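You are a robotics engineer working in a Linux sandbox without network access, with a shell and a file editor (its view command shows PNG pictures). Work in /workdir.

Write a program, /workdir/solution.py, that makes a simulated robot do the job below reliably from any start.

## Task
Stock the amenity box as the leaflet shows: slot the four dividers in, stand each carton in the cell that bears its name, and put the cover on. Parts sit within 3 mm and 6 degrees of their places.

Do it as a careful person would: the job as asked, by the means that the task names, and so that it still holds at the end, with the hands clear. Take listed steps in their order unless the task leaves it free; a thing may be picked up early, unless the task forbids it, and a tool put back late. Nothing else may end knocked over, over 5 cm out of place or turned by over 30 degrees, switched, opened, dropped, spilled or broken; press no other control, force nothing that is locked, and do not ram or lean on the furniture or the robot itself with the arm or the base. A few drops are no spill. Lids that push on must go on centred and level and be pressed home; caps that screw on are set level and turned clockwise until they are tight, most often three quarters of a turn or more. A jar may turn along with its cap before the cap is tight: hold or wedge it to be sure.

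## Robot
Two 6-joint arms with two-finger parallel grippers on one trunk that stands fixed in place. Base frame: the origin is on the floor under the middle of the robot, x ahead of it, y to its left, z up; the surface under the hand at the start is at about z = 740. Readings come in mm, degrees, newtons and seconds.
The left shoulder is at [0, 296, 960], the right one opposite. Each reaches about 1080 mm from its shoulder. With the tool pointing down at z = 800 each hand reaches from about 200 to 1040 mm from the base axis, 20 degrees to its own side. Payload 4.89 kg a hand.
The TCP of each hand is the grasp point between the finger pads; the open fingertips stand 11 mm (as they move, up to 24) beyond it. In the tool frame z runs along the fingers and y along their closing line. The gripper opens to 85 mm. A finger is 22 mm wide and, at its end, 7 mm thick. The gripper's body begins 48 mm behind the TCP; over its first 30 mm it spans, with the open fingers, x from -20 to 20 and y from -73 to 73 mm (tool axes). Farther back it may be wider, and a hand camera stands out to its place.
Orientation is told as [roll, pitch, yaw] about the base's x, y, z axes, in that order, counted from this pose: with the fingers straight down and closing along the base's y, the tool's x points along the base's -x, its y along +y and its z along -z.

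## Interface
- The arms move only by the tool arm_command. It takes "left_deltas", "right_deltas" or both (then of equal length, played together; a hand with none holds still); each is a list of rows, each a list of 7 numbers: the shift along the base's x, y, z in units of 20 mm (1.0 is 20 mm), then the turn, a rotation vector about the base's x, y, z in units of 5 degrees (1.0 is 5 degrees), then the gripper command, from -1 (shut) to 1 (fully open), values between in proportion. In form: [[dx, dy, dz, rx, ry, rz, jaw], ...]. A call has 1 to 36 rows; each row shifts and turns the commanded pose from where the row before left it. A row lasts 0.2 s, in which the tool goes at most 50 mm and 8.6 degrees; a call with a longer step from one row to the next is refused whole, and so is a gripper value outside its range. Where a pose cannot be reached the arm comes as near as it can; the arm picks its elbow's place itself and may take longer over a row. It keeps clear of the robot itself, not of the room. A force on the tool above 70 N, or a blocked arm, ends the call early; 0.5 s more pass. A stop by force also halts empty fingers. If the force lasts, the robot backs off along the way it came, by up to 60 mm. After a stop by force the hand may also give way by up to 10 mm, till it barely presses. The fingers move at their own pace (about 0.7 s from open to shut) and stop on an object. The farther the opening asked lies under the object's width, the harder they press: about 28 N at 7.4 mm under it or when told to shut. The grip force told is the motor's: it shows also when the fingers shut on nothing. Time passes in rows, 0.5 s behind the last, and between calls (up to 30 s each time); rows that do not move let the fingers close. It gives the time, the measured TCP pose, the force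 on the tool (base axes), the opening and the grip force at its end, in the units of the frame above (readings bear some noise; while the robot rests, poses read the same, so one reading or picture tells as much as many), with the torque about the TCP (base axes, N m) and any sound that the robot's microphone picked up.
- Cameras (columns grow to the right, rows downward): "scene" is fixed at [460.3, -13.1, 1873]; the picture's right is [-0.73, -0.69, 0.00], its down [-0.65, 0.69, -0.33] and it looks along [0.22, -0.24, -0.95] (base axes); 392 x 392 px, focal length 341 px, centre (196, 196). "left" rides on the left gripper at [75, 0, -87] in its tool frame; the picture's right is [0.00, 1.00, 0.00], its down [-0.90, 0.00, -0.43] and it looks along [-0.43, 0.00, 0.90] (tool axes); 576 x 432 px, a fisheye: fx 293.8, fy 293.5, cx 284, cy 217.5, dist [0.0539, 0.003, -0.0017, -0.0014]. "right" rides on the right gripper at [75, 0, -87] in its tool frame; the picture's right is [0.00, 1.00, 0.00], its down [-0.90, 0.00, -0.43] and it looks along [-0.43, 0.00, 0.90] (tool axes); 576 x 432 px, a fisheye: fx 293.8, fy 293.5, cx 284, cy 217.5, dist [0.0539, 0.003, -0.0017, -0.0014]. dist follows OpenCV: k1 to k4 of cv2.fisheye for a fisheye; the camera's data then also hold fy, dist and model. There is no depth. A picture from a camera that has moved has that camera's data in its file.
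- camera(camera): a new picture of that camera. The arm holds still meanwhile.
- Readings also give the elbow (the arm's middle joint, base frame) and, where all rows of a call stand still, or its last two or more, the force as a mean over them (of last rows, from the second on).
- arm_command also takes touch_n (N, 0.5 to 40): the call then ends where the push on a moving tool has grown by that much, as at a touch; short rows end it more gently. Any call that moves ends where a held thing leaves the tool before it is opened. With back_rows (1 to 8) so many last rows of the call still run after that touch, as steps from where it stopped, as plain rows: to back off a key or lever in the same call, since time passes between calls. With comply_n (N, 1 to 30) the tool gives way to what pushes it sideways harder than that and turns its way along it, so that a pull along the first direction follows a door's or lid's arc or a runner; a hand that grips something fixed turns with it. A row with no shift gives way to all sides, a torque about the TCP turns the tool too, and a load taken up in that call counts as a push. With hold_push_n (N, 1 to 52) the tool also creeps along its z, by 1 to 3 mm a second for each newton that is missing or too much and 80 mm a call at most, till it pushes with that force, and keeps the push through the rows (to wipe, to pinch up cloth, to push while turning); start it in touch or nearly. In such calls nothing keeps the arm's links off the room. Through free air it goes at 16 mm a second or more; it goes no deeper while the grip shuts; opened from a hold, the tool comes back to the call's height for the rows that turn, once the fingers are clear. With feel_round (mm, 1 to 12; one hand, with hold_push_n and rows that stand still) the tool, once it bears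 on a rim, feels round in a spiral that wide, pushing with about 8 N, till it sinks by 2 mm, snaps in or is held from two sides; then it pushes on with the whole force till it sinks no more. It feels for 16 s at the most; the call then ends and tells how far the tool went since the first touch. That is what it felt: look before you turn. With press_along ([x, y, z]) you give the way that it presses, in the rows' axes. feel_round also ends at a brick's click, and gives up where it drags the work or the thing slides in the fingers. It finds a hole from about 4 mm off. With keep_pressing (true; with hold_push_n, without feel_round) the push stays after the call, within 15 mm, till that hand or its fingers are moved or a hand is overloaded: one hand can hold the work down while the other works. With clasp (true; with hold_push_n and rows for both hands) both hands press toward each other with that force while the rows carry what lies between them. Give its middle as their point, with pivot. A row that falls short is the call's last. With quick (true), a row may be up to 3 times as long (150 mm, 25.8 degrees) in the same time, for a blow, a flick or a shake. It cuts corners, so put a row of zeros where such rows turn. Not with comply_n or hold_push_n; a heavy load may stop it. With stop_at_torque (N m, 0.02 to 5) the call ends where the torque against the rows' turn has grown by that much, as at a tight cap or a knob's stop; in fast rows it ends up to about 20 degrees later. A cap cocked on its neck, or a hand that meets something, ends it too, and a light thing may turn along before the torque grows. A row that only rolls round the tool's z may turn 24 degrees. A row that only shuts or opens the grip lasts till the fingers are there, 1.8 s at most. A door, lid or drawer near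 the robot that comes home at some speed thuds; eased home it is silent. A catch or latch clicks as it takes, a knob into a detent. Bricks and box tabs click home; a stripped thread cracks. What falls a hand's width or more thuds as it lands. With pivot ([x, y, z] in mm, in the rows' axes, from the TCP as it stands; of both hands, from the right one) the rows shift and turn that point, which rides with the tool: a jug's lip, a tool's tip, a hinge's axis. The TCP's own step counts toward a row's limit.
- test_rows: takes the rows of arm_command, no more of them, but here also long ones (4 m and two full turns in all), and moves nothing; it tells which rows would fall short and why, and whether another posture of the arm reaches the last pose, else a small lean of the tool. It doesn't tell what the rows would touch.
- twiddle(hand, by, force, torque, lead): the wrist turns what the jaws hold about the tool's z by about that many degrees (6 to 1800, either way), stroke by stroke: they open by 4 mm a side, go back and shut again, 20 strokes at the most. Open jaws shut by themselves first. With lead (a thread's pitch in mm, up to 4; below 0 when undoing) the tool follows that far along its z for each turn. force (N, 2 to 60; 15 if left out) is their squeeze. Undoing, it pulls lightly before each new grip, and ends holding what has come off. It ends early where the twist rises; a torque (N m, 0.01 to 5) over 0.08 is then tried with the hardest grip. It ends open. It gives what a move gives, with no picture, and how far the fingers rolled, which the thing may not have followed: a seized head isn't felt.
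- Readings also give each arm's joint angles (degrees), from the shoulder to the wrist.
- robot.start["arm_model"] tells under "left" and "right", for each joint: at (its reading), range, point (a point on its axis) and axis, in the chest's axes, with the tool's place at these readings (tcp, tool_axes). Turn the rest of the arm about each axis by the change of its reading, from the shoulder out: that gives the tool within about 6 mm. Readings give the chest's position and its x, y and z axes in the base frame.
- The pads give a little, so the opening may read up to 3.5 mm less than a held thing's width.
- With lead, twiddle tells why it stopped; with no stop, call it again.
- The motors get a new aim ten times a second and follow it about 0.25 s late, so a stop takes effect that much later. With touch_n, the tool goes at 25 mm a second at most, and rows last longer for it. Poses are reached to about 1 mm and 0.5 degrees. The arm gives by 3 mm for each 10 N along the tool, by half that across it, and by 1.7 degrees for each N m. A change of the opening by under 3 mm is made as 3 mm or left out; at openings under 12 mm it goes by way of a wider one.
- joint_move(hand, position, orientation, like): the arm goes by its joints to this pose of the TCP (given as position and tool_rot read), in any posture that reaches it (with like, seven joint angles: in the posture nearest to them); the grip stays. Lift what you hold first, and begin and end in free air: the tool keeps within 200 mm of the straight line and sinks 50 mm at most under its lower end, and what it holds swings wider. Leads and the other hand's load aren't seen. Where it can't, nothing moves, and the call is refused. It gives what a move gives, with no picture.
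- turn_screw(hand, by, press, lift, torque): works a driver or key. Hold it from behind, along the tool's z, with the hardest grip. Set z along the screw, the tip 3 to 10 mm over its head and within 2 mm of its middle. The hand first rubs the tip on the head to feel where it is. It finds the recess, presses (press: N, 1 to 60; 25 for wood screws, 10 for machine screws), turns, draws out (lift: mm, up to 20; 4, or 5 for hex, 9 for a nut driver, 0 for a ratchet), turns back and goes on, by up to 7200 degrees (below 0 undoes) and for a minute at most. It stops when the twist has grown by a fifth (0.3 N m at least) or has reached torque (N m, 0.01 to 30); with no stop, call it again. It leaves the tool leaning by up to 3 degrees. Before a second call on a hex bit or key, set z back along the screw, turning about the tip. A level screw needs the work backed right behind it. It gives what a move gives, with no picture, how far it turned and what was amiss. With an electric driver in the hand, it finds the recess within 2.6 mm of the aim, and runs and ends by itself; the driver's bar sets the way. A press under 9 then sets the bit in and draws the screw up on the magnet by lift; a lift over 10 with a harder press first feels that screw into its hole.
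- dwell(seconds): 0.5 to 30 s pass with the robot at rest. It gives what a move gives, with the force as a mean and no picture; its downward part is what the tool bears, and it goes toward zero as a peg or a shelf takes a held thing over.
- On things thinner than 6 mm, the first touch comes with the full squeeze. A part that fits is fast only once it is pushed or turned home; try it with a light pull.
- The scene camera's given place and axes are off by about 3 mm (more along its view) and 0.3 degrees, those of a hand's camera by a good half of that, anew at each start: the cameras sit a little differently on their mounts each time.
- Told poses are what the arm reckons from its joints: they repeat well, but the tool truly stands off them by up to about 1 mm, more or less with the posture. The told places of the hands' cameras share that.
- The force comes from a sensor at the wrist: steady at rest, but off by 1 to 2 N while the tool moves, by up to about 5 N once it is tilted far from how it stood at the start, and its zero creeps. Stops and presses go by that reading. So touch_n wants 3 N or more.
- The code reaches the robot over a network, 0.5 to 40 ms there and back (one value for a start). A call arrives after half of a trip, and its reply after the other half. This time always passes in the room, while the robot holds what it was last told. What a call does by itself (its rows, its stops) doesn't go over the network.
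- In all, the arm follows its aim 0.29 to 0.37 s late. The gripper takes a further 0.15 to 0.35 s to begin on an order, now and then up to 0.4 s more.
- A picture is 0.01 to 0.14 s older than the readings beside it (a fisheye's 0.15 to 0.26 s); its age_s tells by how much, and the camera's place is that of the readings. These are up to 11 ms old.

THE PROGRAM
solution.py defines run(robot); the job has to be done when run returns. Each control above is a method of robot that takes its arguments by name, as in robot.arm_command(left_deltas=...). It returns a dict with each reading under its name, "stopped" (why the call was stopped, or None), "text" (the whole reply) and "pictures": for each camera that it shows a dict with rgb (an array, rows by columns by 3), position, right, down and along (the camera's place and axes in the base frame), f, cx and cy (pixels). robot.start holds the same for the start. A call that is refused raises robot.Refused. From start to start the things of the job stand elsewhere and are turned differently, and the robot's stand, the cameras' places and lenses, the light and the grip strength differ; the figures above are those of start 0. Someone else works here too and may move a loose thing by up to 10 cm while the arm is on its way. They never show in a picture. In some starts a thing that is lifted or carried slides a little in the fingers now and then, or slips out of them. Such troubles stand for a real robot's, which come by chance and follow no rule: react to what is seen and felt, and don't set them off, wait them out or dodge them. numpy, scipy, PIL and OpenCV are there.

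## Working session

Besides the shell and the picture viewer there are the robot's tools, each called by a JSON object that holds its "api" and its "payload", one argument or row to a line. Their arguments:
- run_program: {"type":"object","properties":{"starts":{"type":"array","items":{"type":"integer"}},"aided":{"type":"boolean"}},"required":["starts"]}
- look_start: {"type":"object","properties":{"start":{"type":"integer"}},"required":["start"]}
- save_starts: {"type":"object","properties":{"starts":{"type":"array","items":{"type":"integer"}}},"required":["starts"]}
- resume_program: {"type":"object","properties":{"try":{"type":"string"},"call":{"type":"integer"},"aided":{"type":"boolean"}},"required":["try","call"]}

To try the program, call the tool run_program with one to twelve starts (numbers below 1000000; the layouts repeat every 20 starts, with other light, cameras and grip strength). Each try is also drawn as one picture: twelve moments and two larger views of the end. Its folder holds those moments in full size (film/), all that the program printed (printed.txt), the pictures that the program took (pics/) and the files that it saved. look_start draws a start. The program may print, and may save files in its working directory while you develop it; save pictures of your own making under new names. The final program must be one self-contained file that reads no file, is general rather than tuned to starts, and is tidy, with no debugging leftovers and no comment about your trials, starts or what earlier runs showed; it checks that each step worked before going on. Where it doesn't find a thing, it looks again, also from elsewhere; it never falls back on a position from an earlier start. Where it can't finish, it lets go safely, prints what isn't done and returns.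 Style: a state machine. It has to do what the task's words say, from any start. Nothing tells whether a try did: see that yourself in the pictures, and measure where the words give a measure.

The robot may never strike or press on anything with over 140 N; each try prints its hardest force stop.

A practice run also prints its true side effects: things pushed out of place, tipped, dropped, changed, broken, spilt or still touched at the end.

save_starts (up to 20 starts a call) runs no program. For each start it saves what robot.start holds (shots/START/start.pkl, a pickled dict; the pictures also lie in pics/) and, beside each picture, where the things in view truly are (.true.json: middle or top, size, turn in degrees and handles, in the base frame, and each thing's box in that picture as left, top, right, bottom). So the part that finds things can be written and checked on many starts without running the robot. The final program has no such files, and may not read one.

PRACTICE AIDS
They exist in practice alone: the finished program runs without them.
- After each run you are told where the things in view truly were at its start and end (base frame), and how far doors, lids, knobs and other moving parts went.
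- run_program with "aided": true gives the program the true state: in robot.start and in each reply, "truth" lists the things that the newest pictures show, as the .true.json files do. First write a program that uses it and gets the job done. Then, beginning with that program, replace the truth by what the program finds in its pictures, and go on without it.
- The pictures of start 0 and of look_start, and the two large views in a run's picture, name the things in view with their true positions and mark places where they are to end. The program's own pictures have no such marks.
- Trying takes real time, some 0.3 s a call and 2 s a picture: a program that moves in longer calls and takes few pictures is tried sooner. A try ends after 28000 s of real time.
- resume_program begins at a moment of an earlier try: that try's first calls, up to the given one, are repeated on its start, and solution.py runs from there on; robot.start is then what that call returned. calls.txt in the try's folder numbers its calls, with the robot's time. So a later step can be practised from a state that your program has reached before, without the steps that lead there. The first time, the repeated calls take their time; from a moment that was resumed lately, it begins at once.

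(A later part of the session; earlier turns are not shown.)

```bash
cd /workdir && cat src/a_kit.py src/b_shapes.py
```

```text
"""Stock the amenity box: four dividers, nine cartons and the cover, in the leaflet's order.

Lengths are in mm and angles in degrees; poses are 4 x 4 matrices in the base frame.
A hand's frame lies at its TCP, with z up from the fingertips, y along the closing line
and the camera on the -x side. A part's frame lies in the middle of its underside.
"""
import collections
import copy
import enum
import itertools

import cv2
import numpy as np
from scipy.spatial.transform import Rotation

# ---------------------------------------------------------------- the kit

TABLE_Z = 740.0
BASE_SIZE = (334.2, 136.4, 7.5)
WALL_OUTER = (322.2, 123.8)
WALL = 9.0
FLOOR = BASE_SIZE[2]
RIM = 29.5
RIM_CHAMFER = 2.0
ROW_PITCH = 37.0
END_COLUMN = 120.7
GROOVE_X = 86.6
GROOVE_Y = ROW_PITCH / 2
LONG_DIVIDER = (311.0, 5.0, 22.0)
SHORT_DIVIDER = (113.0, 5.0, 22.0)
LONG_CARTON = (160.0, 22.0, 34.0)
SHORT_CARTON = (55.0, 22.0, 34.0)
LONG_LABEL = (150.0, 20.0)
SHORT_LABEL = (52.0, 20.0)
COVER_SIZE = (137.0, 335.0, 40.0)
KNOB_SIZE = (22.0, 22.0, 22.0)
STAND_SIZE = (90.0, 160.0, 13.0)
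STAND_SEAT = 5.0
STAND_SLOTS = ((21.0, LONG_DIVIDER), (63.0, LONG_DIVIDER),
               (-63.0, SHORT_DIVIDER), (-21.0, SHORT_DIVIDER))
LEAFLET_WIDTH = 420.0
LEAFLET_HEIGHT = 268.0
LEAFLET_LEAN = 0.55

# name, colour of carton and label, column and row of the cell
CELLS = (("shoe sponge", "black", -1, 1), ("cotton buds", "pink", -1, 0),
         ("shower cap", "blue", -1, -1), ("comb", "white", 0, 1),
         ("dental kit", "green", 0, 0), ("dental kit", "green", 0, -1),
         ("hand cream", "red", 1, 1), ("ear plugs", "purple", 1, 0),
         ("sewing kit", "yellow", 1, -1))

# hue (direction of log R/G, log B/G against the grey table): middle, half span, least strength
HUES = {"wood": (-58, 17, 0.24), "yellow": (-82, 8, 0.40), "red": (-6, 15, 0.36),
        "pink": (17, 17, 0.20), "purple": (63, 22, 0.18), "blue": (133, 28, 0.20),
        "green": (-146, 28, 0.18)}

# ---------------------------------------------------------------- the robot

CAMERA_PLACE = np.array([-75.0, 0.0, 87.5])
CAMERA_AXES = np.array([[0.0, 1.0, 0.0], [0.9028, 0.0, 0.4301], [0.4301, 0.0, -0.9028]])
FULL_OPENING = 85.2
ROW_UNITS = np.array([20.0, 20.0, 20.0, 5.0, 5.0, 5.0])
MAX_ROWS = 36
MAX_YAW = 128.0
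MAX_TILT = 54.0
WRIST_HEIGHT = 242.0
WRIST_ASIDE = 134.0
WRIST_AHEAD = 100.0
ARM_LENGTH = 806.0

# the outer rows of cartons are set this far outward, so that a finger fits in between
FINGER_ROOM = 1.0

# ways round an obstacle: how far to rise above both ends, and how far to swing toward the robot
ROUTES = ((None, 0), (0, 0), (25, 0), (50, 0), (0, 80), (25, 80), (50, 160), (100, 160))

# shifts, along and across a part, that may bring it out of a tight spot
NUDGES = ((0, 12), (0, -12), (0, 25), (0, -25), (35, 0), (-35, 0), (60, 0), (-60, 0))


# ---------------------------------------------------------------- geometry

def pose(x=0.0, y=0.0, z=0.0, yaw=0.0, pitch=0.0, roll=0.0):
    matrix = np.eye(4)
    matrix[:3, :3] = Rotation.from_euler("xyz", [roll, pitch, yaw], degrees=True).as_matrix()
    matrix[:3, 3] = x, y, z
    return matrix


def inverse(matrix):
    return np.linalg.inv(matrix)


def transform(matrix, points):
    return np.asarray(points, float) @ matrix[:3, :3].T + matrix[:3, 3]


def raised(matrix, height):
    return pose(z=height) @ matrix


def at_height(matrix, z):
    return raised(matrix, z - matrix[2, 3])


def yaw_of(matrix):
    return float(np.degrees(np.arctan2(matrix[1, 0], matrix[0, 0])))


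def tilt_of(matrix):
    return float(np.degrees(np.arccos(np.clip(matrix[2, 2], -1.0, 1.0))))


def wrap(angle, period=360.0):
    return (angle + period / 2) % period - period / 2


def difference(goal, now):
    """The shift and the rotation vector (base axes) that take one pose to another."""
    turn = Rotation.from_matrix(goal[:3, :3] @ now[:3, :3].T).as_rotvec(degrees=True)
    return np.r_[goal[:3, 3] - now[:3, 3], turn]


def step_pose(step):
    """The pose that a shift and a rotation vector stand for."""
    matrix = pose(*step[:3])
    matrix[:3, :3] = Rotation.from_rotvec(step[3:], degrees=True).as_matrix()
    return matrix


def step_of(matrix):
    return difference(matrix, np.eye(4))


def angles_of(matrix):
    """Yaw, pitch and roll."""
    return Rotation.from_matrix(matrix[:3, :3]).as_euler("xyz", degrees=True)[::-1]


def levelled(matrix, z):
    return pose(matrix[0, 3], matrix[1, 3], z, yaw_of(matrix))


def slid(matrix, x, y=0.0):
    """A pose shifted level, along and across its own heading."""
    return pose(*(levelled(matrix, 0.0)[:3, :2] @ (x, y))) @ matrix


def backed(hand, distance):
    """A hand's pose drawn back: as steeply upward as the plane of its pads allows."""
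    way = np.array([0.0, 0.0, 1.0]) - hand[2, 1] * hand[:3, 1]
    return pose(*(distance * way / np.linalg.norm(way))) @ hand


def distance_of(one, other):
    return float(np.linalg.norm(one[:3, 3] - other[:3, 3]))


def between(start, goal, stride, turn):
    """Evenly spaced poses after the start, up to the goal."""
    first, last = (np.r_[matrix[:3, 3], angles_of(matrix)] for matrix in (start, goal))
    count = max(np.linalg.norm((last - first)[:3]) / stride,
                np.linalg.norm((last - first)[3:]) / turn)
    return [pose(*step) for step in np.linspace(first, last, max(1, int(np.ceil(count))) + 1)[1:]]


def ramp(value, low, high):
    return np.clip((value - low) / (high - low), 0.0, 1.0)


def block(size, x=0.0, y=0.0, z=0.0):
    """The low and the high corner of a cuboid that stands on the given point."""
    half = np.array([size[0] / 2, size[1] / 2, 0.0])
    foot = np.array([x, y, z])
    return np.array([foot - half, foot + half + [0.0, 0.0, size[2]]])


def corners(cuboid):
    return np.array(list(itertools.product(*cuboid.T)))


def bounds_of(points):
    return np.array([points.min(0), points.max(0)])


def lattice(xs, ys):
    return [(x, y) for x in xs for y in ys]


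def tip_reach(width):
    """How far the fingertips stand beyond the TCP at an opening."""
    return float(np.interp(width, [0, 21, 32, 43, 64, 85], [24, 24, 23.3, 22.1, 17.9, 11]))


def gripper_pieces(width):
    """Convex pieces (corner points, hand frame) that cover fingers, links and palm."""
    half, tip = width / 2, -tip_reach(width)
    finger = ((half, tip), (half + 8, tip), (half + 14, tip + 17), (half + 17, tip + 40),
              (half, tip + 40))
    links = ((half + 2, tip + 41), (half + 27, tip + 41), (9, 64), (9, 75), (74, 75), (74, 50))
    pieces = [corners(block((40, 80, 40), z=60))]
    for side in (-1, 1):
        for profile, depth in ((finger, 11.5), (links, 16.0)):
            pieces.append(np.array([(x, side * y, z) for x in (-depth, depth)
                                    for y, z in profile]))
    return pieces


def gripper_balls(width):
    """Balls (x, y, z, radius; hand frame) that stand for fingers, palm, camera and wrist."""
    half, tip = width / 2, -tip_reach(width)
    balls = [(0, 0, 85, 42), (*CAMERA_PLACE + (0, 0, 10), 30), (0, 0, 150, 50), (0, 0, 240, 70)]
    for side in (-1, 1):
        balls += [(x, side * (half + 4.0), tip + 4, 4.0) for x in (-7, 0, 7)]
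        balls += [(x, side * (half + 6.8), tip + 12, 6.8) for x in (-5, 0, 5)]
        balls += [(x, side * (half + 7.3), tip + 22, 7.3) for x in (-5, 5)]
        balls += [(0, side * (half + 15), tip + 46, 16), (0, side * 54, 62, 20)]
    return np.array(balls, float)


# ---------------------------------------------------------------- shapes

class Shape:
    """What a thing looks like: solid blocks, sampled edges, and a sketch for the search."""

    def __init__(self, size, colour, creases=False):
        self.size, self.colour = np.array(size), colour
        self.creases = creases      # whether edges between two lit faces are looked for
        self.blocks = []
        self.sketch = []
        self.marks = []             # (x, z) on its side faces where print or a notch shows
        self.windows = []           # level patches on it that are of another colour
        self.points = np.zeros((0, 3))
        self.along = np.zeros((0, 3))
        self.faces = np.zeros((0, 2, 3))
        self.colours = np.zeros(0, dtype=str)
        self.flat = np.zeros(0, dtype=bool)

    def add_edge(self, start, end, face, other_face, colour, flat=False):
        """An edge between two faces; of a flat patch, the other face points out of it."""
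        start, end = np.array(start, float), np.array(end, float)
        length = np.linalg.norm(end - start)
        count = max(5, int(length / 2.5))
        margin = min(1.5, length / 4) / length
        shares = np.linspace(margin, 1 - margin, count)[:, None]
        self.points = np.r_[self.points, start + shares * (end - start)]
        self.along = np.r_[self.along, np.tile((end - start) / length, (count, 1))]
        self.faces = np.r_[self.faces, np.tile([face, other_face], (count, 1, 1))]
        self.colours = np.r_[self.colours, [colour] * count]
        self.flat = np.r_[self.flat, [flat] * count]

    def add_patch(self, cuboid, colour, facing=2, high=1):
        """The outline of one face of a cuboid (its top, unless told), as a flat patch."""
        for axis, side in itertools.product({0, 1, 2} - {facing}, (0, 1)):
            ends = cuboid.copy()
            ends[:, facing], ends[:, axis] = cuboid[high, facing], cuboid[side, axis]
            self.add_edge(*ends, np.eye(3)[facing] * (2 * high - 1),
                          np.eye(3)[axis] * (2 * side - 1), colour, flat=True)

    def add_outline(self, cuboid, colour):
        """The twelve edges of a cuboid."""
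        for first, second in ((2, 0), (2, 1), (1, 0)):
            for one, two in itertools.product((0, 1), (0, 1)):
                ends = cuboid.copy()
                ends[:, first], ends[:, second] = cuboid[one, first], cuboid[two, second]
                self.add_edge(*ends, np.eye(3)[first] * (2 * one - 1),
                              np.eye(3)[second] * (2 * two - 1), colour)


def slab_sketch(size, colour, margin=7.0):
    """A cuboid from above: the colour on its top, and not around it."""
    length, width = size[0] / 2, size[1] / 2
    xs = np.linspace(-length + 4, length - 4, max(3, int(length / 12) + 2))
    ys = np.linspace(-width + 4, width - 4, max(3, int(width / 12) + 2))
    return [(colour, size[2], 1.0, lattice(xs, ys)),
            (colour, size[2], -0.6, lattice(xs, (-width - margin, width + margin))),
            (colour, size[2], -0.4, lattice((-length - margin, length + margin), ys))]


def fallen_sketch(size, colour):
    """A cuboid that may lie on something of its own colour: its edges count too."""
    length, width = size[0] / 2, size[1] / 2
    xs = np.linspace(-length + 4, length - 4, max(3, int(length / 12) + 2))
    sketch = slab_sketch(size, colour) + [
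        ("edge", size[2], 0.7, lattice(xs, (-width, width))),
        ("edge", size[2], 0.2, lattice((-length, length), (-width / 2, width / 2)))]
    if colour == "wood" and width > 8.0:
        sketch.append(("edge", size[2], -0.3, lattice(xs, [0.0])))
    return sketch


def carton_shape(size, colour):
    shape = Shape(size, colour, creases=True)
    shape.blocks = [block(size)]
    cues = {"white": "white lit", "black": "black lit/black dark/black"}.get(
        colour, f"{colour} lit/{colour}")
    shape.add_outline(block(np.subtract(size, (0.3, 0.4, 0.0))), cues)
    shape.marks = lattice(np.arange(-22.0, 23.0), np.arange(19.0, 27.0))
    ring = np.array(size[:2]) / 2 + 18.0
    shape.sketch = slab_sketch(size, colour) + [
        ("table", 0.0, 0.3, lattice((-ring[0], 0, ring[0]), (-ring[1], ring[1]))
         + lattice((-ring[0], ring[0]), [0]))]
    return shape


def divider_shape(size):
    shape = Shape(size, "wood")
    shape.blocks = [block(size)]
    x, y, z = size[0] / 2, size[1] / 2, size[2]
    cues = "wood lit"
    for side in (-1, 1):
        shape.add_edge((-x, side * y, z), (x, side * y, z), (0, 0, 1), (0, side, 0), cues, True)
        shape.add_patch(block(size), cues, facing=1, high=max(side, 0))
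        for level, face in ((0.0, (0, 0, -1)), (z, (0, 0, 1))):
            shape.add_edge((side * x, -y, level), (side * x, y, level), face, (side, 0, 0), cues)
    notch, low = (GROOVE_X, 13.0) if size == LONG_DIVIDER else (GROOVE_Y, 2.0)
    xs = notch + np.arange(-6.0, 7.0)
    shape.marks = lattice(np.r_[-xs, xs], low + np.arange(8.0))
    return shape


def gripper_shape(width):
    """A whole hand, with its camera and wrist, as something to keep clear of."""
    shape = Shape((40.0, 146.0, 100.0), "black")
    shape.blocks = [bounds_of(piece) for piece in gripper_pieces(width)]
    shape.blocks += [block((90, 90, 200), z=100), block((60, 60, 60), *CAMERA_PLACE - (0, 0, 20))]
    return shape


def fingertips_shape():
    """The edges of the fully open fingers that stand out in the hand's own picture."""
    shape = Shape((22.0, 100.0, 36.0), "black")
    tip = -tip_reach(FULL_OPENING)
    for side in (-1, 1):
        y, inward = side * FULL_OPENING / 2, (0, -side, 0)
        shape.add_edge((-8.8, y, tip), (-8.8, y + side * 6, tip), (-1, 0, 0), (0, 0, -1), "black")
        shape.add_edge((-8, y, tip), (8, y, tip), inward, (0, 0, -1), "black")
        shape.add_edge((11, y, tip + 3), (11, y, tip + 33), inward, (1, 0, 0), "black")
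    return shape


def box_shape(dividers=()):
    """The box, with the dividers (size and seat) that stand in it."""
    shape = Shape((*BASE_SIZE[:2], RIM), "wood")
    shape.blocks = [block(BASE_SIZE)]
    for bevel, top in ((0.0, RIM - RIM_CHAMFER), (RIM_CHAMFER, RIM)):
        length, width = np.subtract(WALL_OUTER, 2 * bevel)
        wall, height = WALL - bevel, top - FLOOR
        for side in (-1, 1):
            shape.blocks += [block((length, wall, height), y=side * (width - wall) / 2, z=FLOOR),
                             block((wall, width, height), x=side * (length - wall) / 2, z=FLOOR)]
    shape.add_outline(block(BASE_SIZE), "wood")
    shape.add_outline(block((*WALL_OUTER, RIM - RIM_CHAMFER - FLOOR), z=FLOOR), "wood")
    for _, colour, column, row in CELLS:
        label = block((*(SHORT_LABEL if column else LONG_LABEL), 0.0),
                      column * END_COLUMN, row * ROW_PITCH, FLOOR)
        shape.add_patch(label, f"{colour} plain")
        shape.windows.append(label + [[2.0, 2.0, 0.0], [-2.0, -2.0, 0.0]])
    for size, seat in dividers:
        shape.add_patch(bounds_of(transform(seat, block(size))), "lit")
    return shape


def box_sketch(stocked):
    """The box from above, with cartons in the cells whose numbers are given."""
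    rim = (lattice(np.linspace(-150, 150, 9), (-57, 57)) + lattice((-156, 156), (-35, 0, 35)))
    around = (lattice(np.linspace(-150, 150, 7), (-82, 82)) + lattice((-182, 182), (-35, 0, 35)))
    sketch = [("wood", RIM, 0.4, rim), ("wood", FLOOR, -0.3, around)]
    for number, (_, colour, column, row) in enumerate(CELLS):
        xs = column * END_COLUMN + np.array((-15, 0, 15) if column else (-65, -45, 45, 65))
        height = FLOOR + (SHORT_CARTON[2] if number in stocked else 0.0)
        sketch.append((colour, height, 0.6 / len(CELLS),
                       lattice(xs, row * ROW_PITCH + np.array((-5, 5)))))
    return sketch


def cover_shape():
    shape = Shape(COVER_SIZE, "wood", creases=True)
    shape.blocks = [block(COVER_SIZE), block(KNOB_SIZE, z=COVER_SIZE[2])]
    shape.add_outline(block(COVER_SIZE), "wood")
    shape.sketch = slab_sketch(COVER_SIZE, "wood", margin=9.0)
    shape.sketch[0] = ("wood", COVER_SIZE[2], 1.0,
                       lattice(np.linspace(-63, 63, 7), np.linspace(-162, 162, 10)))
    return shape


def stand_shape():
    shape = Shape(STAND_SIZE, "wood")
    shape.blocks = [block(STAND_SIZE)]
    shape.add_outline(block(STAND_SIZE), "wood")
    return shape


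def stand_sketch(slots):
    """The stand from above, with dividers in the slots whose numbers are given."""
    top = STAND_SEAT + LONG_DIVIDER[2]
    sketch = [("wood", STAND_SIZE[2], 0.6, lattice((-39, 0, 39), np.linspace(-74, 74, 7))),
              ("wood", STAND_SIZE[2], -0.5, lattice((-30, 0, 30), (-92, 92))),
              ("wood", STAND_SIZE[2], -0.5, lattice((-54, 54), (-42, 0, 42)))]
    xs = np.r_[np.linspace(-150, -65, 5), np.linspace(65, 150, 5)]
    ys = [y for number, (y, size) in enumerate(STAND_SLOTS)
          if number in slots and size == LONG_DIVIDER]
    sketch.append(("wood", top - 5, 0.4, lattice(xs, ys)) if ys
                  else ("wood", STAND_SIZE[2], 0.4, lattice((-39, 39), (-74, -42, 0, 42, 74))))
    return sketch


def leaflet_shape():
    """The leaflet's frame lies in the middle of its lower edge; it leans back along +x."""
    shape = Shape((LEAFLET_HEIGHT * LEAFLET_LEAN, LEAFLET_WIDTH, LEAFLET_HEIGHT), "paper")
    half = LEAFLET_WIDTH / 2
    for z in np.arange(0.0, LEAFLET_HEIGHT, 30.0):
        front = z * LEAFLET_LEAN
        shape.blocks.append(np.array([[front, -half, z], [210.0, half, z + 30.0]]))
    ys = np.linspace(-half + 6, half - 6, 12)
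    shape.sketch = [("paper", 9.0, 0.4, lattice([6.0], ys)),
                    ("paper", 3.0, -0.5, lattice([-9.0], ys))]
    for z in (30.0, 70.0, 110.0):
        x = [z * LEAFLET_LEAN]
        shape.sketch += [("paper", z, 0.2, lattice(x, (-half + 5, -70, 70, half - 5))),
                         ("paper", z, -0.17, lattice(x, (-half - 12, half + 12)))]
    return shape
```

```bash
cd /workdir && cat -n src/c_see.py
```

```text
     1	# ---------------------------------------------------------------- pictures
     2	
     3	NARROW_SLIT = 8.0
     4	TWEAK = 0.01
     5	TWEAKS = [step_pose(TWEAK * axis) for axis in np.eye(6)]
     6	LIFTS = (0.0, 13.0, 28.0, 41.0)
     7	LEANS = ((0.0, 0.0), (30.0, 0.0), (-30.0, 0.0), (0.0, 30.0), (0.0, -30.0))
     8	
     9	
    10	def sample(image, pixels):
    11	    """Values of an image at (column, row) places of any array shape."""
    12	    flat = pixels.reshape(-1, 2).astype(np.float32)
    13	    padded = np.resize(flat, (len(flat) // 512 + 1, 512, 2))
    14	    values = cv2.remap(image, padded, None, cv2.INTER_LINEAR, borderMode=cv2.BORDER_CONSTANT)
    15	    values = values.reshape(-1, *image.shape[2:])[:len(flat)]
    16	    return values.reshape(pixels.shape[:-1] + image.shape[2:])
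    17	
    18	
    19	def hidden(eye, points, things):
    20	    """Which of the points lie behind a block of these things, seen from the eye."""
    21	    result = np.zeros(len(points), dtype=bool)
    22	    for shape, where in things:
    23	        way = (points - eye) @ where[:3, :3]
    24	        way = np.where(np.abs(way) < 1e-9, 1e-9, way).T
    25	        bounds = np.reshape(shape.blocks, (-1, 2, 3)) + [[0.3], [-0.3]]
    26	        bounds -= (eye - where[:3, 3]) @ where[:3, :3]
    27	        shares = bounds[..., None] / way
    28	        enter, leave = shares.min(1).max(1), shares.max(1).min(1)
    29	        result |= ((enter < leave) & (enter < 1.0) & (leave > 0.0)).any(0)
    30	    return result
    31	
    32	
    33	class View:
    34	    """A hand camera's picture, with its lens and its colours set against the grey table."""
    35	
    36	    def __init__(self, picture, hand, width, grey, mount):
    37	        self.hand, self.eye = hand, transform(hand, CAMERA_PLACE + mount)
    38	        self.axes = CAMERA_AXES @ hand[:3, :3].T
    39	        self.focal = np.array([picture["f"], picture.get("fy", picture["f"])])
    40	        self.centre = np.array([picture["cx"], picture["cy"]])
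    41	        self.dist = picture.get("dist", np.zeros(4))
    42	        self.image = cv2.GaussianBlur(picture["rgb"].astype(np.float32), (0, 0), 0.7)
    43	        self.free = self._free_pixels(width)
    44	        logs = np.log(self.image + 4.0)
    45	        self.grey = self._table_grey(logs, grey)
    46	        logs -= self.grey
    47	        self.level = logs[..., 1]
    48	        self.tint = logs[..., 0] - self.level, logs[..., 2] - self.level
    49	        self._evidence = {}
    50	
    51	    def project(self, points):
    52	        local = (np.asarray(points, float) - self.eye) @ self.axes.T
    53	        radius = np.hypot(local[..., 0], local[..., 1]) + 1e-9
    54	        angle = np.minimum(np.arctan2(radius, local[..., 2]), 1.6)
    55	        bent = angle * np.polyval(np.r_[self.dist[::-1], 1.0], angle * angle)
    56	        return self.centre + self.focal * local[..., :2] * (bent / radius)[..., None]
    57	
    58	    def _free_pixels(self, width):
    59	        """1 where the picture shows the room, 0 where it shows the gripper or the lens's rim."""
    60	        rows, columns = self.image.shape[:2]
    61	        free = np.zeros((rows, columns), np.uint8)
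    62	        cv2.circle(free, tuple(int(c) for c in self.centre), int(1.12 * self.focal[0]), 1, -1)
    63	        free[:3], free[-3:], free[:, :3], free[:, -3:] = 0, 0, 0, 0
    64	        pieces = gripper_pieces(width)
    65	        if width < NARROW_SLIT:
    66	            pieces = [np.concatenate(pieces)]
    67	        for piece in pieces:
    68	            outline = self.project(transform(self.hand, piece))
    69	            cv2.fillConvexPoly(free, cv2.convexHull(np.round(outline).astype(np.int32)), 0)
    70	        free[int(self.centre[1] + 0.6 * self.focal[1]):] = 0
    71	        return free.astype(np.float32)
    72	
    73	    def _table_grey(self, logs, earlier):
    74	        """The table's log colour; the camera's earlier value serves where little of it shows."""
    75	        xs, ys = np.meshgrid(np.arange(450.0, 1000.0, 5.0), np.arange(-600.0, 600.0, 5.0))
    76	        pixels = self.project(np.stack([xs, ys, np.full_like(xs, TABLE_Z)], -1)).reshape(-1, 2)
    77	        values = sample(logs, pixels)[sample(self.free, pixels) > 0.99]
    78	        cast = np.zeros(3) if earlier is None else earlier - earlier[1]
    79	        tints = values - values[:, 1:2] - cast
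    80	        values = values[np.abs(tints).max(1, initial=0.0) < (0.3 if earlier is None else 0.12)]
    81	        if len(values) >= 200:
    82	            return np.median(values, axis=0)
    83	        return np.median(logs.reshape(-1, 3), axis=0) if earlier is None else earlier
    84	
    85	    def evidence(self, colour):
    86	        """How well each pixel agrees with a colour, from 0 to 1."""
    87	        if colour not in self._evidence:
    88	            self._evidence[colour] = self._weigh(colour).astype(np.float32)
    89	        return self._evidence[colour]
    90	
    91	    def _weigh(self, colour):
    92	        strength = np.hypot(*self.tint)
    93	        if colour == "lit":
    94	            return 2.5 * (self.level + self.tint[0])
    95	        if colour == "dark":
    96	            return -2.5 * self.level
    97	        if colour == "edge":
    98	            logs = np.log(self.image + 4.0)
    99	            slopes = [cv2.Sobel(logs, -1, *order, scale=0.125) for order in ((1, 0), (0, 1))]
   100	            steep = np.sqrt(np.sum(np.square(slopes), axis=(0, 3)))
   101	            return cv2.dilate(ramp(steep, 0.03, 0.1), np.ones((3, 3)))
   102	        if colour == "plain":
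   103	            return 1.0 - self.evidence("wood")
   104	        if colour == "paper":
   105	            return cv2.dilate(ramp(strength, 0.25, 0.15) * ramp(self.level, 0.05, 0.25),
   106	                              np.ones((3, 3)))
   107	        if colour == "white":
   108	            return ramp(strength, 0.28, 0.16) * ramp(self.level, 0.08, 0.36)
   109	        if colour == "black":
   110	            return ramp(strength, 0.28, 0.16) * ramp(self.level, -0.3, -0.62)
   111	        if colour == "table":
   112	            return ramp(strength, 0.16, 0.09) * ramp(np.abs(self.level + 0.15), 0.62, 0.45)
   113	        middle, span, least = HUES[colour]
   114	        off = np.abs(wrap(np.degrees(np.arctan2(self.tint[1], self.tint[0])) - middle))
   115	        return ramp(off, span + 3.0, span - 3.0) * ramp(strength, 0.6 * least, 1.3 * least)
   116	
   117	
   118	def mark_visible(mask, view, points, things, radius, value):
   119	    for pixel in view.project(points[~hidden(view.eye, points, things)]):
   120	        cv2.circle(mask, (round(pixel[0]), round(pixel[1])), radius, value, -1)
   121	
   122	
   123	def unscreened(view, screens, edges_only):
   124	    """1 where a picture is not taken up by known things' own colour, or by their edges."""
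   125	    free = np.ones_like(view.free)
   126	    for shape, where in screens:
   127	        if edges_only:
   128	            wire = Shape(shape.size, shape.colour)
   129	            for cuboid in shape.blocks:
   130	                wire.add_outline(cuboid, shape.colour)
   131	            mark_visible(free, view, transform(where, np.r_[wire.points, shape.points]), screens, 2, 0)
   132	            continue
   133	        points = np.concatenate([corners(cuboid) for cuboid in shape.blocks])
   134	        outline = np.round(view.project(transform(where, points))).astype(np.int32)
   135	        cv2.fillConvexPoly(free, cv2.convexHull(outline), 0.0)
   136	        for low, high in shape.windows:
   137	            xs, ys = (np.arange(low[k], high[k], 2.0) for k in (0, 1))
   138	            points = [(x, y, low[2]) for x, y in lattice(xs, ys)]
   139	            mark_visible(free, view, transform(where, points), screens, 1, 1)
   140	    return free * view.free
   141	
   142	
   143	class Plan:
   144	    """The table seen from above, blended from several views, without the things that are known."""
   145	
   146	    def __init__(self, views, screens=()):
   147	        self.views, self.screens = views, screens
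   148	        self._free = {}
   149	
   150	    def free(self, edges_only):
   151	        if edges_only not in self._free:
   152	            self._free[edges_only] = [unscreened(view, self.screens, edges_only)
   153	                                      for view in self.views]
   154	        return self._free[edges_only]
   155	
   156	    def novelty(self, shape, where):
   157	        """The share of a shape's edges that the known things do not account for."""
   158	        shares = [sample(free, edges_in_view(view, shape, where, self.screens)[1])
   159	                  for view, free in zip(self.views, self.free(True))]
   160	        return float(np.concatenate(shares).mean())
   161	
   162	    def evidence(self, colour, z, xs, ys):
   163	        """The evidence for a colour at the points of a grid on a level plane."""
   164	        grid = np.stack([*np.meshgrid(xs, ys, indexing="ij"), np.full((len(xs), len(ys)), z)], -1)
   165	        total, weights = np.zeros(grid.shape[:2]), np.full(grid.shape[:2], 1e-9)
   166	        for view, free in zip(self.views, self.free(colour == "edge")):
   167	            pixels = view.project(grid)
   168	            weight = sample(free, pixels) * (300.0 / np.linalg.norm(grid - view.eye, axis=-1)) ** 4
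   169	            unprinted = cv2.morphologyEx(view.evidence(colour), cv2.MORPH_CLOSE, np.ones((5, 5)))
   170	            total += weight * sample(unprinted, pixels)
   171	            weights += weight
   172	        return (total / weights).astype(np.float32)
   173	
   174	    def scan(self, sketch, area, cell, yaws, barred):
   175	        """Try a sketch at every place of a grid and every yaw; gives the best score and pose."""
   176	        pad = int(max(np.hypot(*point) for *_, points in sketch for point in points) / cell) + 2
   177	        xs, ys = (low + cell * np.arange(-pad, int((high - low) / cell) + 1 + pad)
   178	                  for low, high in area)
   179	        maps = {key: self.evidence(*key, xs, ys) for key in {part[:2] for part in sketch}}
   180	        xs, ys = xs[pad:-pad], ys[pad:-pad]
   181	        penalty = np.zeros((len(xs), len(ys)), np.float32)
   182	        for spot, radius in barred:
   183	            penalty[np.hypot(xs[:, None] - spot[0], ys[None, :] - spot[1]) < radius] = -2.0
   184	        best = (-np.inf, None)
   185	        for yaw in yaws:
   186	            turn, score = pose(yaw=yaw)[:2, :2], penalty.copy()
   187	            for colour, z, weight, points in sketch:
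   188	                part = np.zeros_like(score)
   189	                for i, j in np.round(np.array(points) @ turn.T / cell).astype(int) + pad:
   190	                    part += maps[colour, z][i:i + len(xs), j:j + len(ys)]
   191	                score += part * (weight / len(points))
   192	            i, j = np.unravel_index(score.argmax(), score.shape)
   193	            if score[i, j] > best[0]:
   194	                best = (float(score[i, j]), pose(xs[i], ys[j], TABLE_Z, yaw))
   195	        return best
   196	
   197	    def seek(self, sketch, area, yaws, barred=(), lift=0.0):
   198	        """The score (about 1 at best) and the pose of a sketch's best match within an area."""
   199	        sketch = [(colour, TABLE_Z + lift + z, *rest) for colour, z, *rest in sketch]
   200	        _, rough = self.scan(sketch, area, 4.0, yaws, barred)
   201	        yaws = yaw_of(rough) + np.arange(-6.0, 6.1, 1.0)
   202	        score, found = self.scan(sketch, around(rough, 8.0), 1.0, yaws, barred)
   203	        return score, raised(found, lift)
   204	
   205	
   206	def around(where, radius):
   207	    return [(middle - radius, middle + radius) for middle in where[:2, 3]]
   208	
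   209	
   210	class Fit:
   211	    """A fitted pose, the share of the edges in view that bear it out, and its spread."""
   212	
   213	    def __init__(self, where, agree=np.zeros(0, bool), creases=np.zeros(0, bool),
   214	                 spread=np.full(6, np.inf)):
   215	        self.pose, self.spread = where, spread
   216	        self.count = int(agree[~creases].sum())
   217	        self.support = self.count / max(1, np.sum(~creases))
   218	        self.merit = self.support * self.count
   219	        self.balance = int(agree.sum() - (~agree[~creases]).sum())
   220	
   221	    def sound(self, least, spread=np.inf):
   222	        return self.support >= least and self.count >= 20 and self.spread[:2].max() <= spread
   223	
   224	
   225	def edges_in_view(view, shape, where, others):
   226	    """The shape's edge points that the view shows, with their outward normals in the picture."""
   227	    points, turn = transform(where, shape.points), where[:3, :3]
   228	    faces = shape.faces @ turn.T
   229	    sight = view.eye - points
   230	    facing = np.einsum("nij,nj->ni", faces, sight / np.linalg.norm(sight, axis=1)[:, None])
   231	    crease = (facing > 0).all(1) & ~shape.flat
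   232	    upper = faces[:, 0, 2] >= faces[:, 1, 2]
   233	    first = shape.flat | np.where(crease, upper, facing[:, 0] > 0)
   234	    outward = np.where(first[:, None], faces[:, 1], faces[:, 0])
   235	    seen = np.where(shape.flat, (facing[:, 0] > 0.1) & (faces[:, 0, 2] > 0.5), (facing > 0).any(1))
   236	    seen &= ~crease | (shape.creases & (facing.min(1) > 0.12) & (faces[:, :, 2].max(1) > 0.7))
   237	    pixels = view.project(points)
   238	    tangent = view.project(points + shape.along @ turn.T) - pixels
   239	    normal = tangent[:, ::-1] * [1, -1] / (np.linalg.norm(tangent, axis=1)[:, None] + 1e-9)
   240	    normal *= np.sign(np.sum(normal * (view.project(points + outward) - pixels), 1))[:, None]
   241	    for offset in (-2.5, 2.5):
   242	        seen &= sample(view.free, pixels + offset * normal) > 0.99
   243	    seen[seen] = ~hidden(view.eye, points[seen], [(shape, where), *others])
   244	    for offset in (-1.2, 1.2):
   245	        beside, flat = points + offset * outward, seen & shape.flat
   246	        seen[flat] = ~hidden(view.eye, beside[flat], [(shape, where)])
   247	        seen[seen] = ~hidden(view.eye, beside[seen], others)
   248	    alike = [(other, at) for other, at in [(shape, where), *others] if other.colour == shape.colour]
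   249	    outline = seen & ~crease & ~shape.flat
   250	    seen[outline] = ~hidden(view.eye, (points - 0.8 * sight)[outline], alike)
   251	    colours = np.where(crease, "lit", shape.colours)
   252	    return shape.points[seen], pixels[seen], normal[seen], colours[seen]
   253	
   254	
   255	def fall_of(view, cue, lines):
   256	    """How far the evidence for a cue falls along lines; "lit/red" counts only out of red."""
   257	    cue, _, ground = cue.partition("/")
   258	    values = sample(view.evidence(cue), lines)
   259	    fall = np.minimum(values[:, :-10] - values[:, 10:], 1.0)
   260	    return fall * sample(view.evidence(ground), lines[:, :-10]) if ground else fall
   261	
   262	
   263	def match_edges(view, pixels, normals, colours, reach):
   264	    """The strongest step out of each point's colour along its normal: offset and strength."""
   265	    offsets = np.arange(-reach - 2.5, reach + 2.51, 0.5)
   266	    lines = pixels[:, None] + offsets[None, :, None] * normals[:, None]
   267	    profile = sample(view.image, lines) / np.exp(view.grey[1])
   268	    contrast = np.linalg.norm(profile[:, 6:-4] - profile[:, 4:-6], axis=-1)
   269	    drop = np.zeros_like(contrast)
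   270	    for colour in set(colours):
   271	        drop[colours == colour] = np.max([fall_of(view, cue, lines[colours == colour])
   272	                                          for cue in colour.split()], axis=0)
   273	    offsets = offsets[5:-5]
   274	    peak = np.zeros(contrast.shape, dtype=bool)
   275	    peak[:, 1:-1] = (contrast[:, 1:-1] >= contrast[:, :-2]) & (contrast[:, 1:-1] > contrast[:, 2:])
   276	    peak &= sample(view.free, lines[:, 5:-5]) > 0.99
   277	    merit = np.sqrt(contrast) * ramp(drop, 0.05, 0.5) * peak
   278	    best = np.clip((merit * (1 - 0.4 * (offsets / reach) ** 2)).argmax(1), 1, len(offsets) - 2)
   279	    rows = np.arange(len(best))
   280	    before, middle, after = (contrast[rows, best + k] for k in (-1, 0, 1))
   281	    fine = 0.25 * (before - after) / np.minimum(before - 2 * middle + after, -1e-6)
   282	    return offsets[best] + np.clip(fine, -0.3, 0.3), ramp(merit[rows, best], 0.08, 0.3)
   283	
   284	
   285	def fit_edges(views, shape, guess, leeway, others=(), reaches=(8, 5, 3, 2, 2)):
   286	    """Fit a shape's edges to the views; leeway is how far each of six level axes may be off."""
   287	    frame = start = levelled(guess, guess[2, 3])
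   288	    attitude, stiffness = inverse(start) @ guess, np.diag(1.0 / np.square(leeway))
   289	    result = Fit(guess)
   290	    for reach in reaches:
   291	        misses, slopes, weights, creases = [], [], [], []
   292	        for view in views:
   293	            points, pixels, normals, colours = edges_in_view(view, shape, frame @ attitude, others)
   294	            if len(points) < 5:
   295	                continue
   296	            miss, weight = match_edges(view, pixels, normals, colours, reach)
   297	            moved = [view.project(transform(frame @ tweak @ attitude, points)) for tweak in TWEAKS]
   298	            slopes.append(np.sum((np.array(moved) - pixels) * normals, -1).T / TWEAK)
   299	            misses.append(miss)
   300	            weights.append(weight)
   301	            creases.append(colours == "lit")
   302	        if not misses:
   303	            return Fit(guess)
   304	        misses, slopes, weights, creases = map(np.concatenate, (misses, slopes, weights, creases))
   305	        drift, step = step_of(inverse(start) @ frame), np.zeros(6)
   306	        for scale in np.geomspace(reach, max(0.5, reach / 6), 6):
   307	            trust = weights / (1 + ((misses - slopes @ step) / scale) ** 2) ** 2
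   308	            normal = slopes.T @ (trust[:, None] * slopes) + stiffness
   309	            step = np.linalg.solve(normal, slopes.T @ (trust * misses) - stiffness @ drift)
   310	        frame = frame @ step_pose(step)
   311	        agree = (np.abs(misses - slopes @ step) < 1.0) & (weights > 0.2)
   312	        result = Fit(frame @ attitude, agree, creases, np.sqrt(np.diag(np.linalg.inv(normal))))
   313	    return result
   314	
   315	
   316	def fit_nearby(views, shape, guess, leeway, others, shifts):
   317	    """The fit from a guess, unless a start along or across the shape gives a far better one."""
   318	    best = Fit(guess)
   319	    for shift in shifts:
   320	        fit = fit_edges(views, shape, slid(guess, *shift), leeway, others)
   321	        if fit.merit > 1.2 * best.merit:
   322	            best = fit
   323	        if best.sound(0.85, spread=0.6):
   324	            break
   325	    return best
   326	
   327	
   328	def fit_fallen(views, shape, guess, others):
   329	    """Fit a thing in any posture; from above, an upright slat does not show how it leans."""
   330	    roll = 0.5 if shape.size[1] < 8.0 and tilt_of(guess) < 20.0 else 20.0
   331	    return fit_edges(views, shape, guess, (10, 10, 10, roll, 10, 10), others, (12, 8, 5, 3, 2, 2))
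   332	
   333	
   334	def fallen_guesses(plan, shape, area):
   335	    """Rough poses of a thing that stands, lies or leans, on the table or on top of others."""
   336	    length, width, height = shape.size
   337	    postures = [(shape.size, 0.0)] + [((length, height, width), 90.0)] * bool(shape.marks)
   338	    yaws = np.arange(0.0, 180.0, min(5.0, 600.0 / shape.size.max()))
   339	    for (size, roll), lift in itertools.product(postures, LIFTS):
   340	        barred = []
   341	        for _ in range(2):
   342	            _, where = plan.seek(fallen_sketch(size, shape.colour), area, yaws, barred, lift)
   343	            barred.append((where[:2, 3], 20.0))
   344	            for lean, pitch in LEANS:
   345	                pitch *= min(1.0, 60.0 / length)
   346	                yield (where @ pose(z=size[2] / 2, pitch=pitch, roll=roll + lean)
   347	                       @ pose(z=-height / 2))
   348	
   349	
   350	def right_way_up(views, shape, where):
   351	    """Of a pose and the same turned over, the one that the marks on the thing's side bear out."""
   352	    over = where @ pose(z=shape.size[2], roll=180.0)
   353	    if tilt_of(where) < 35.0 or tilt_of(over) < 35.0:
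   354	        return min(where, over, key=tilt_of)
   355	
   356	    def shades(view, candidate):
   357	        face = np.sign(candidate[2, 1]) * shape.size[1] / 2
   358	        pixels = view.project(transform(candidate, [(x, face, z) for x, z in shape.marks]))
   359	        return np.log(sample(view.image, pixels) + 4.0), sample(view.free, pixels).min()
   360	
   361	    lead = 0.0
   362	    for view in views:
   363	        (one, free), (other, free_too) = shades(view, where), shades(view, over)
   364	        lead += free * free_too * (one.std(0).sum() - other.std(0).sum())
   365	    return where if lead > 0 else over
```

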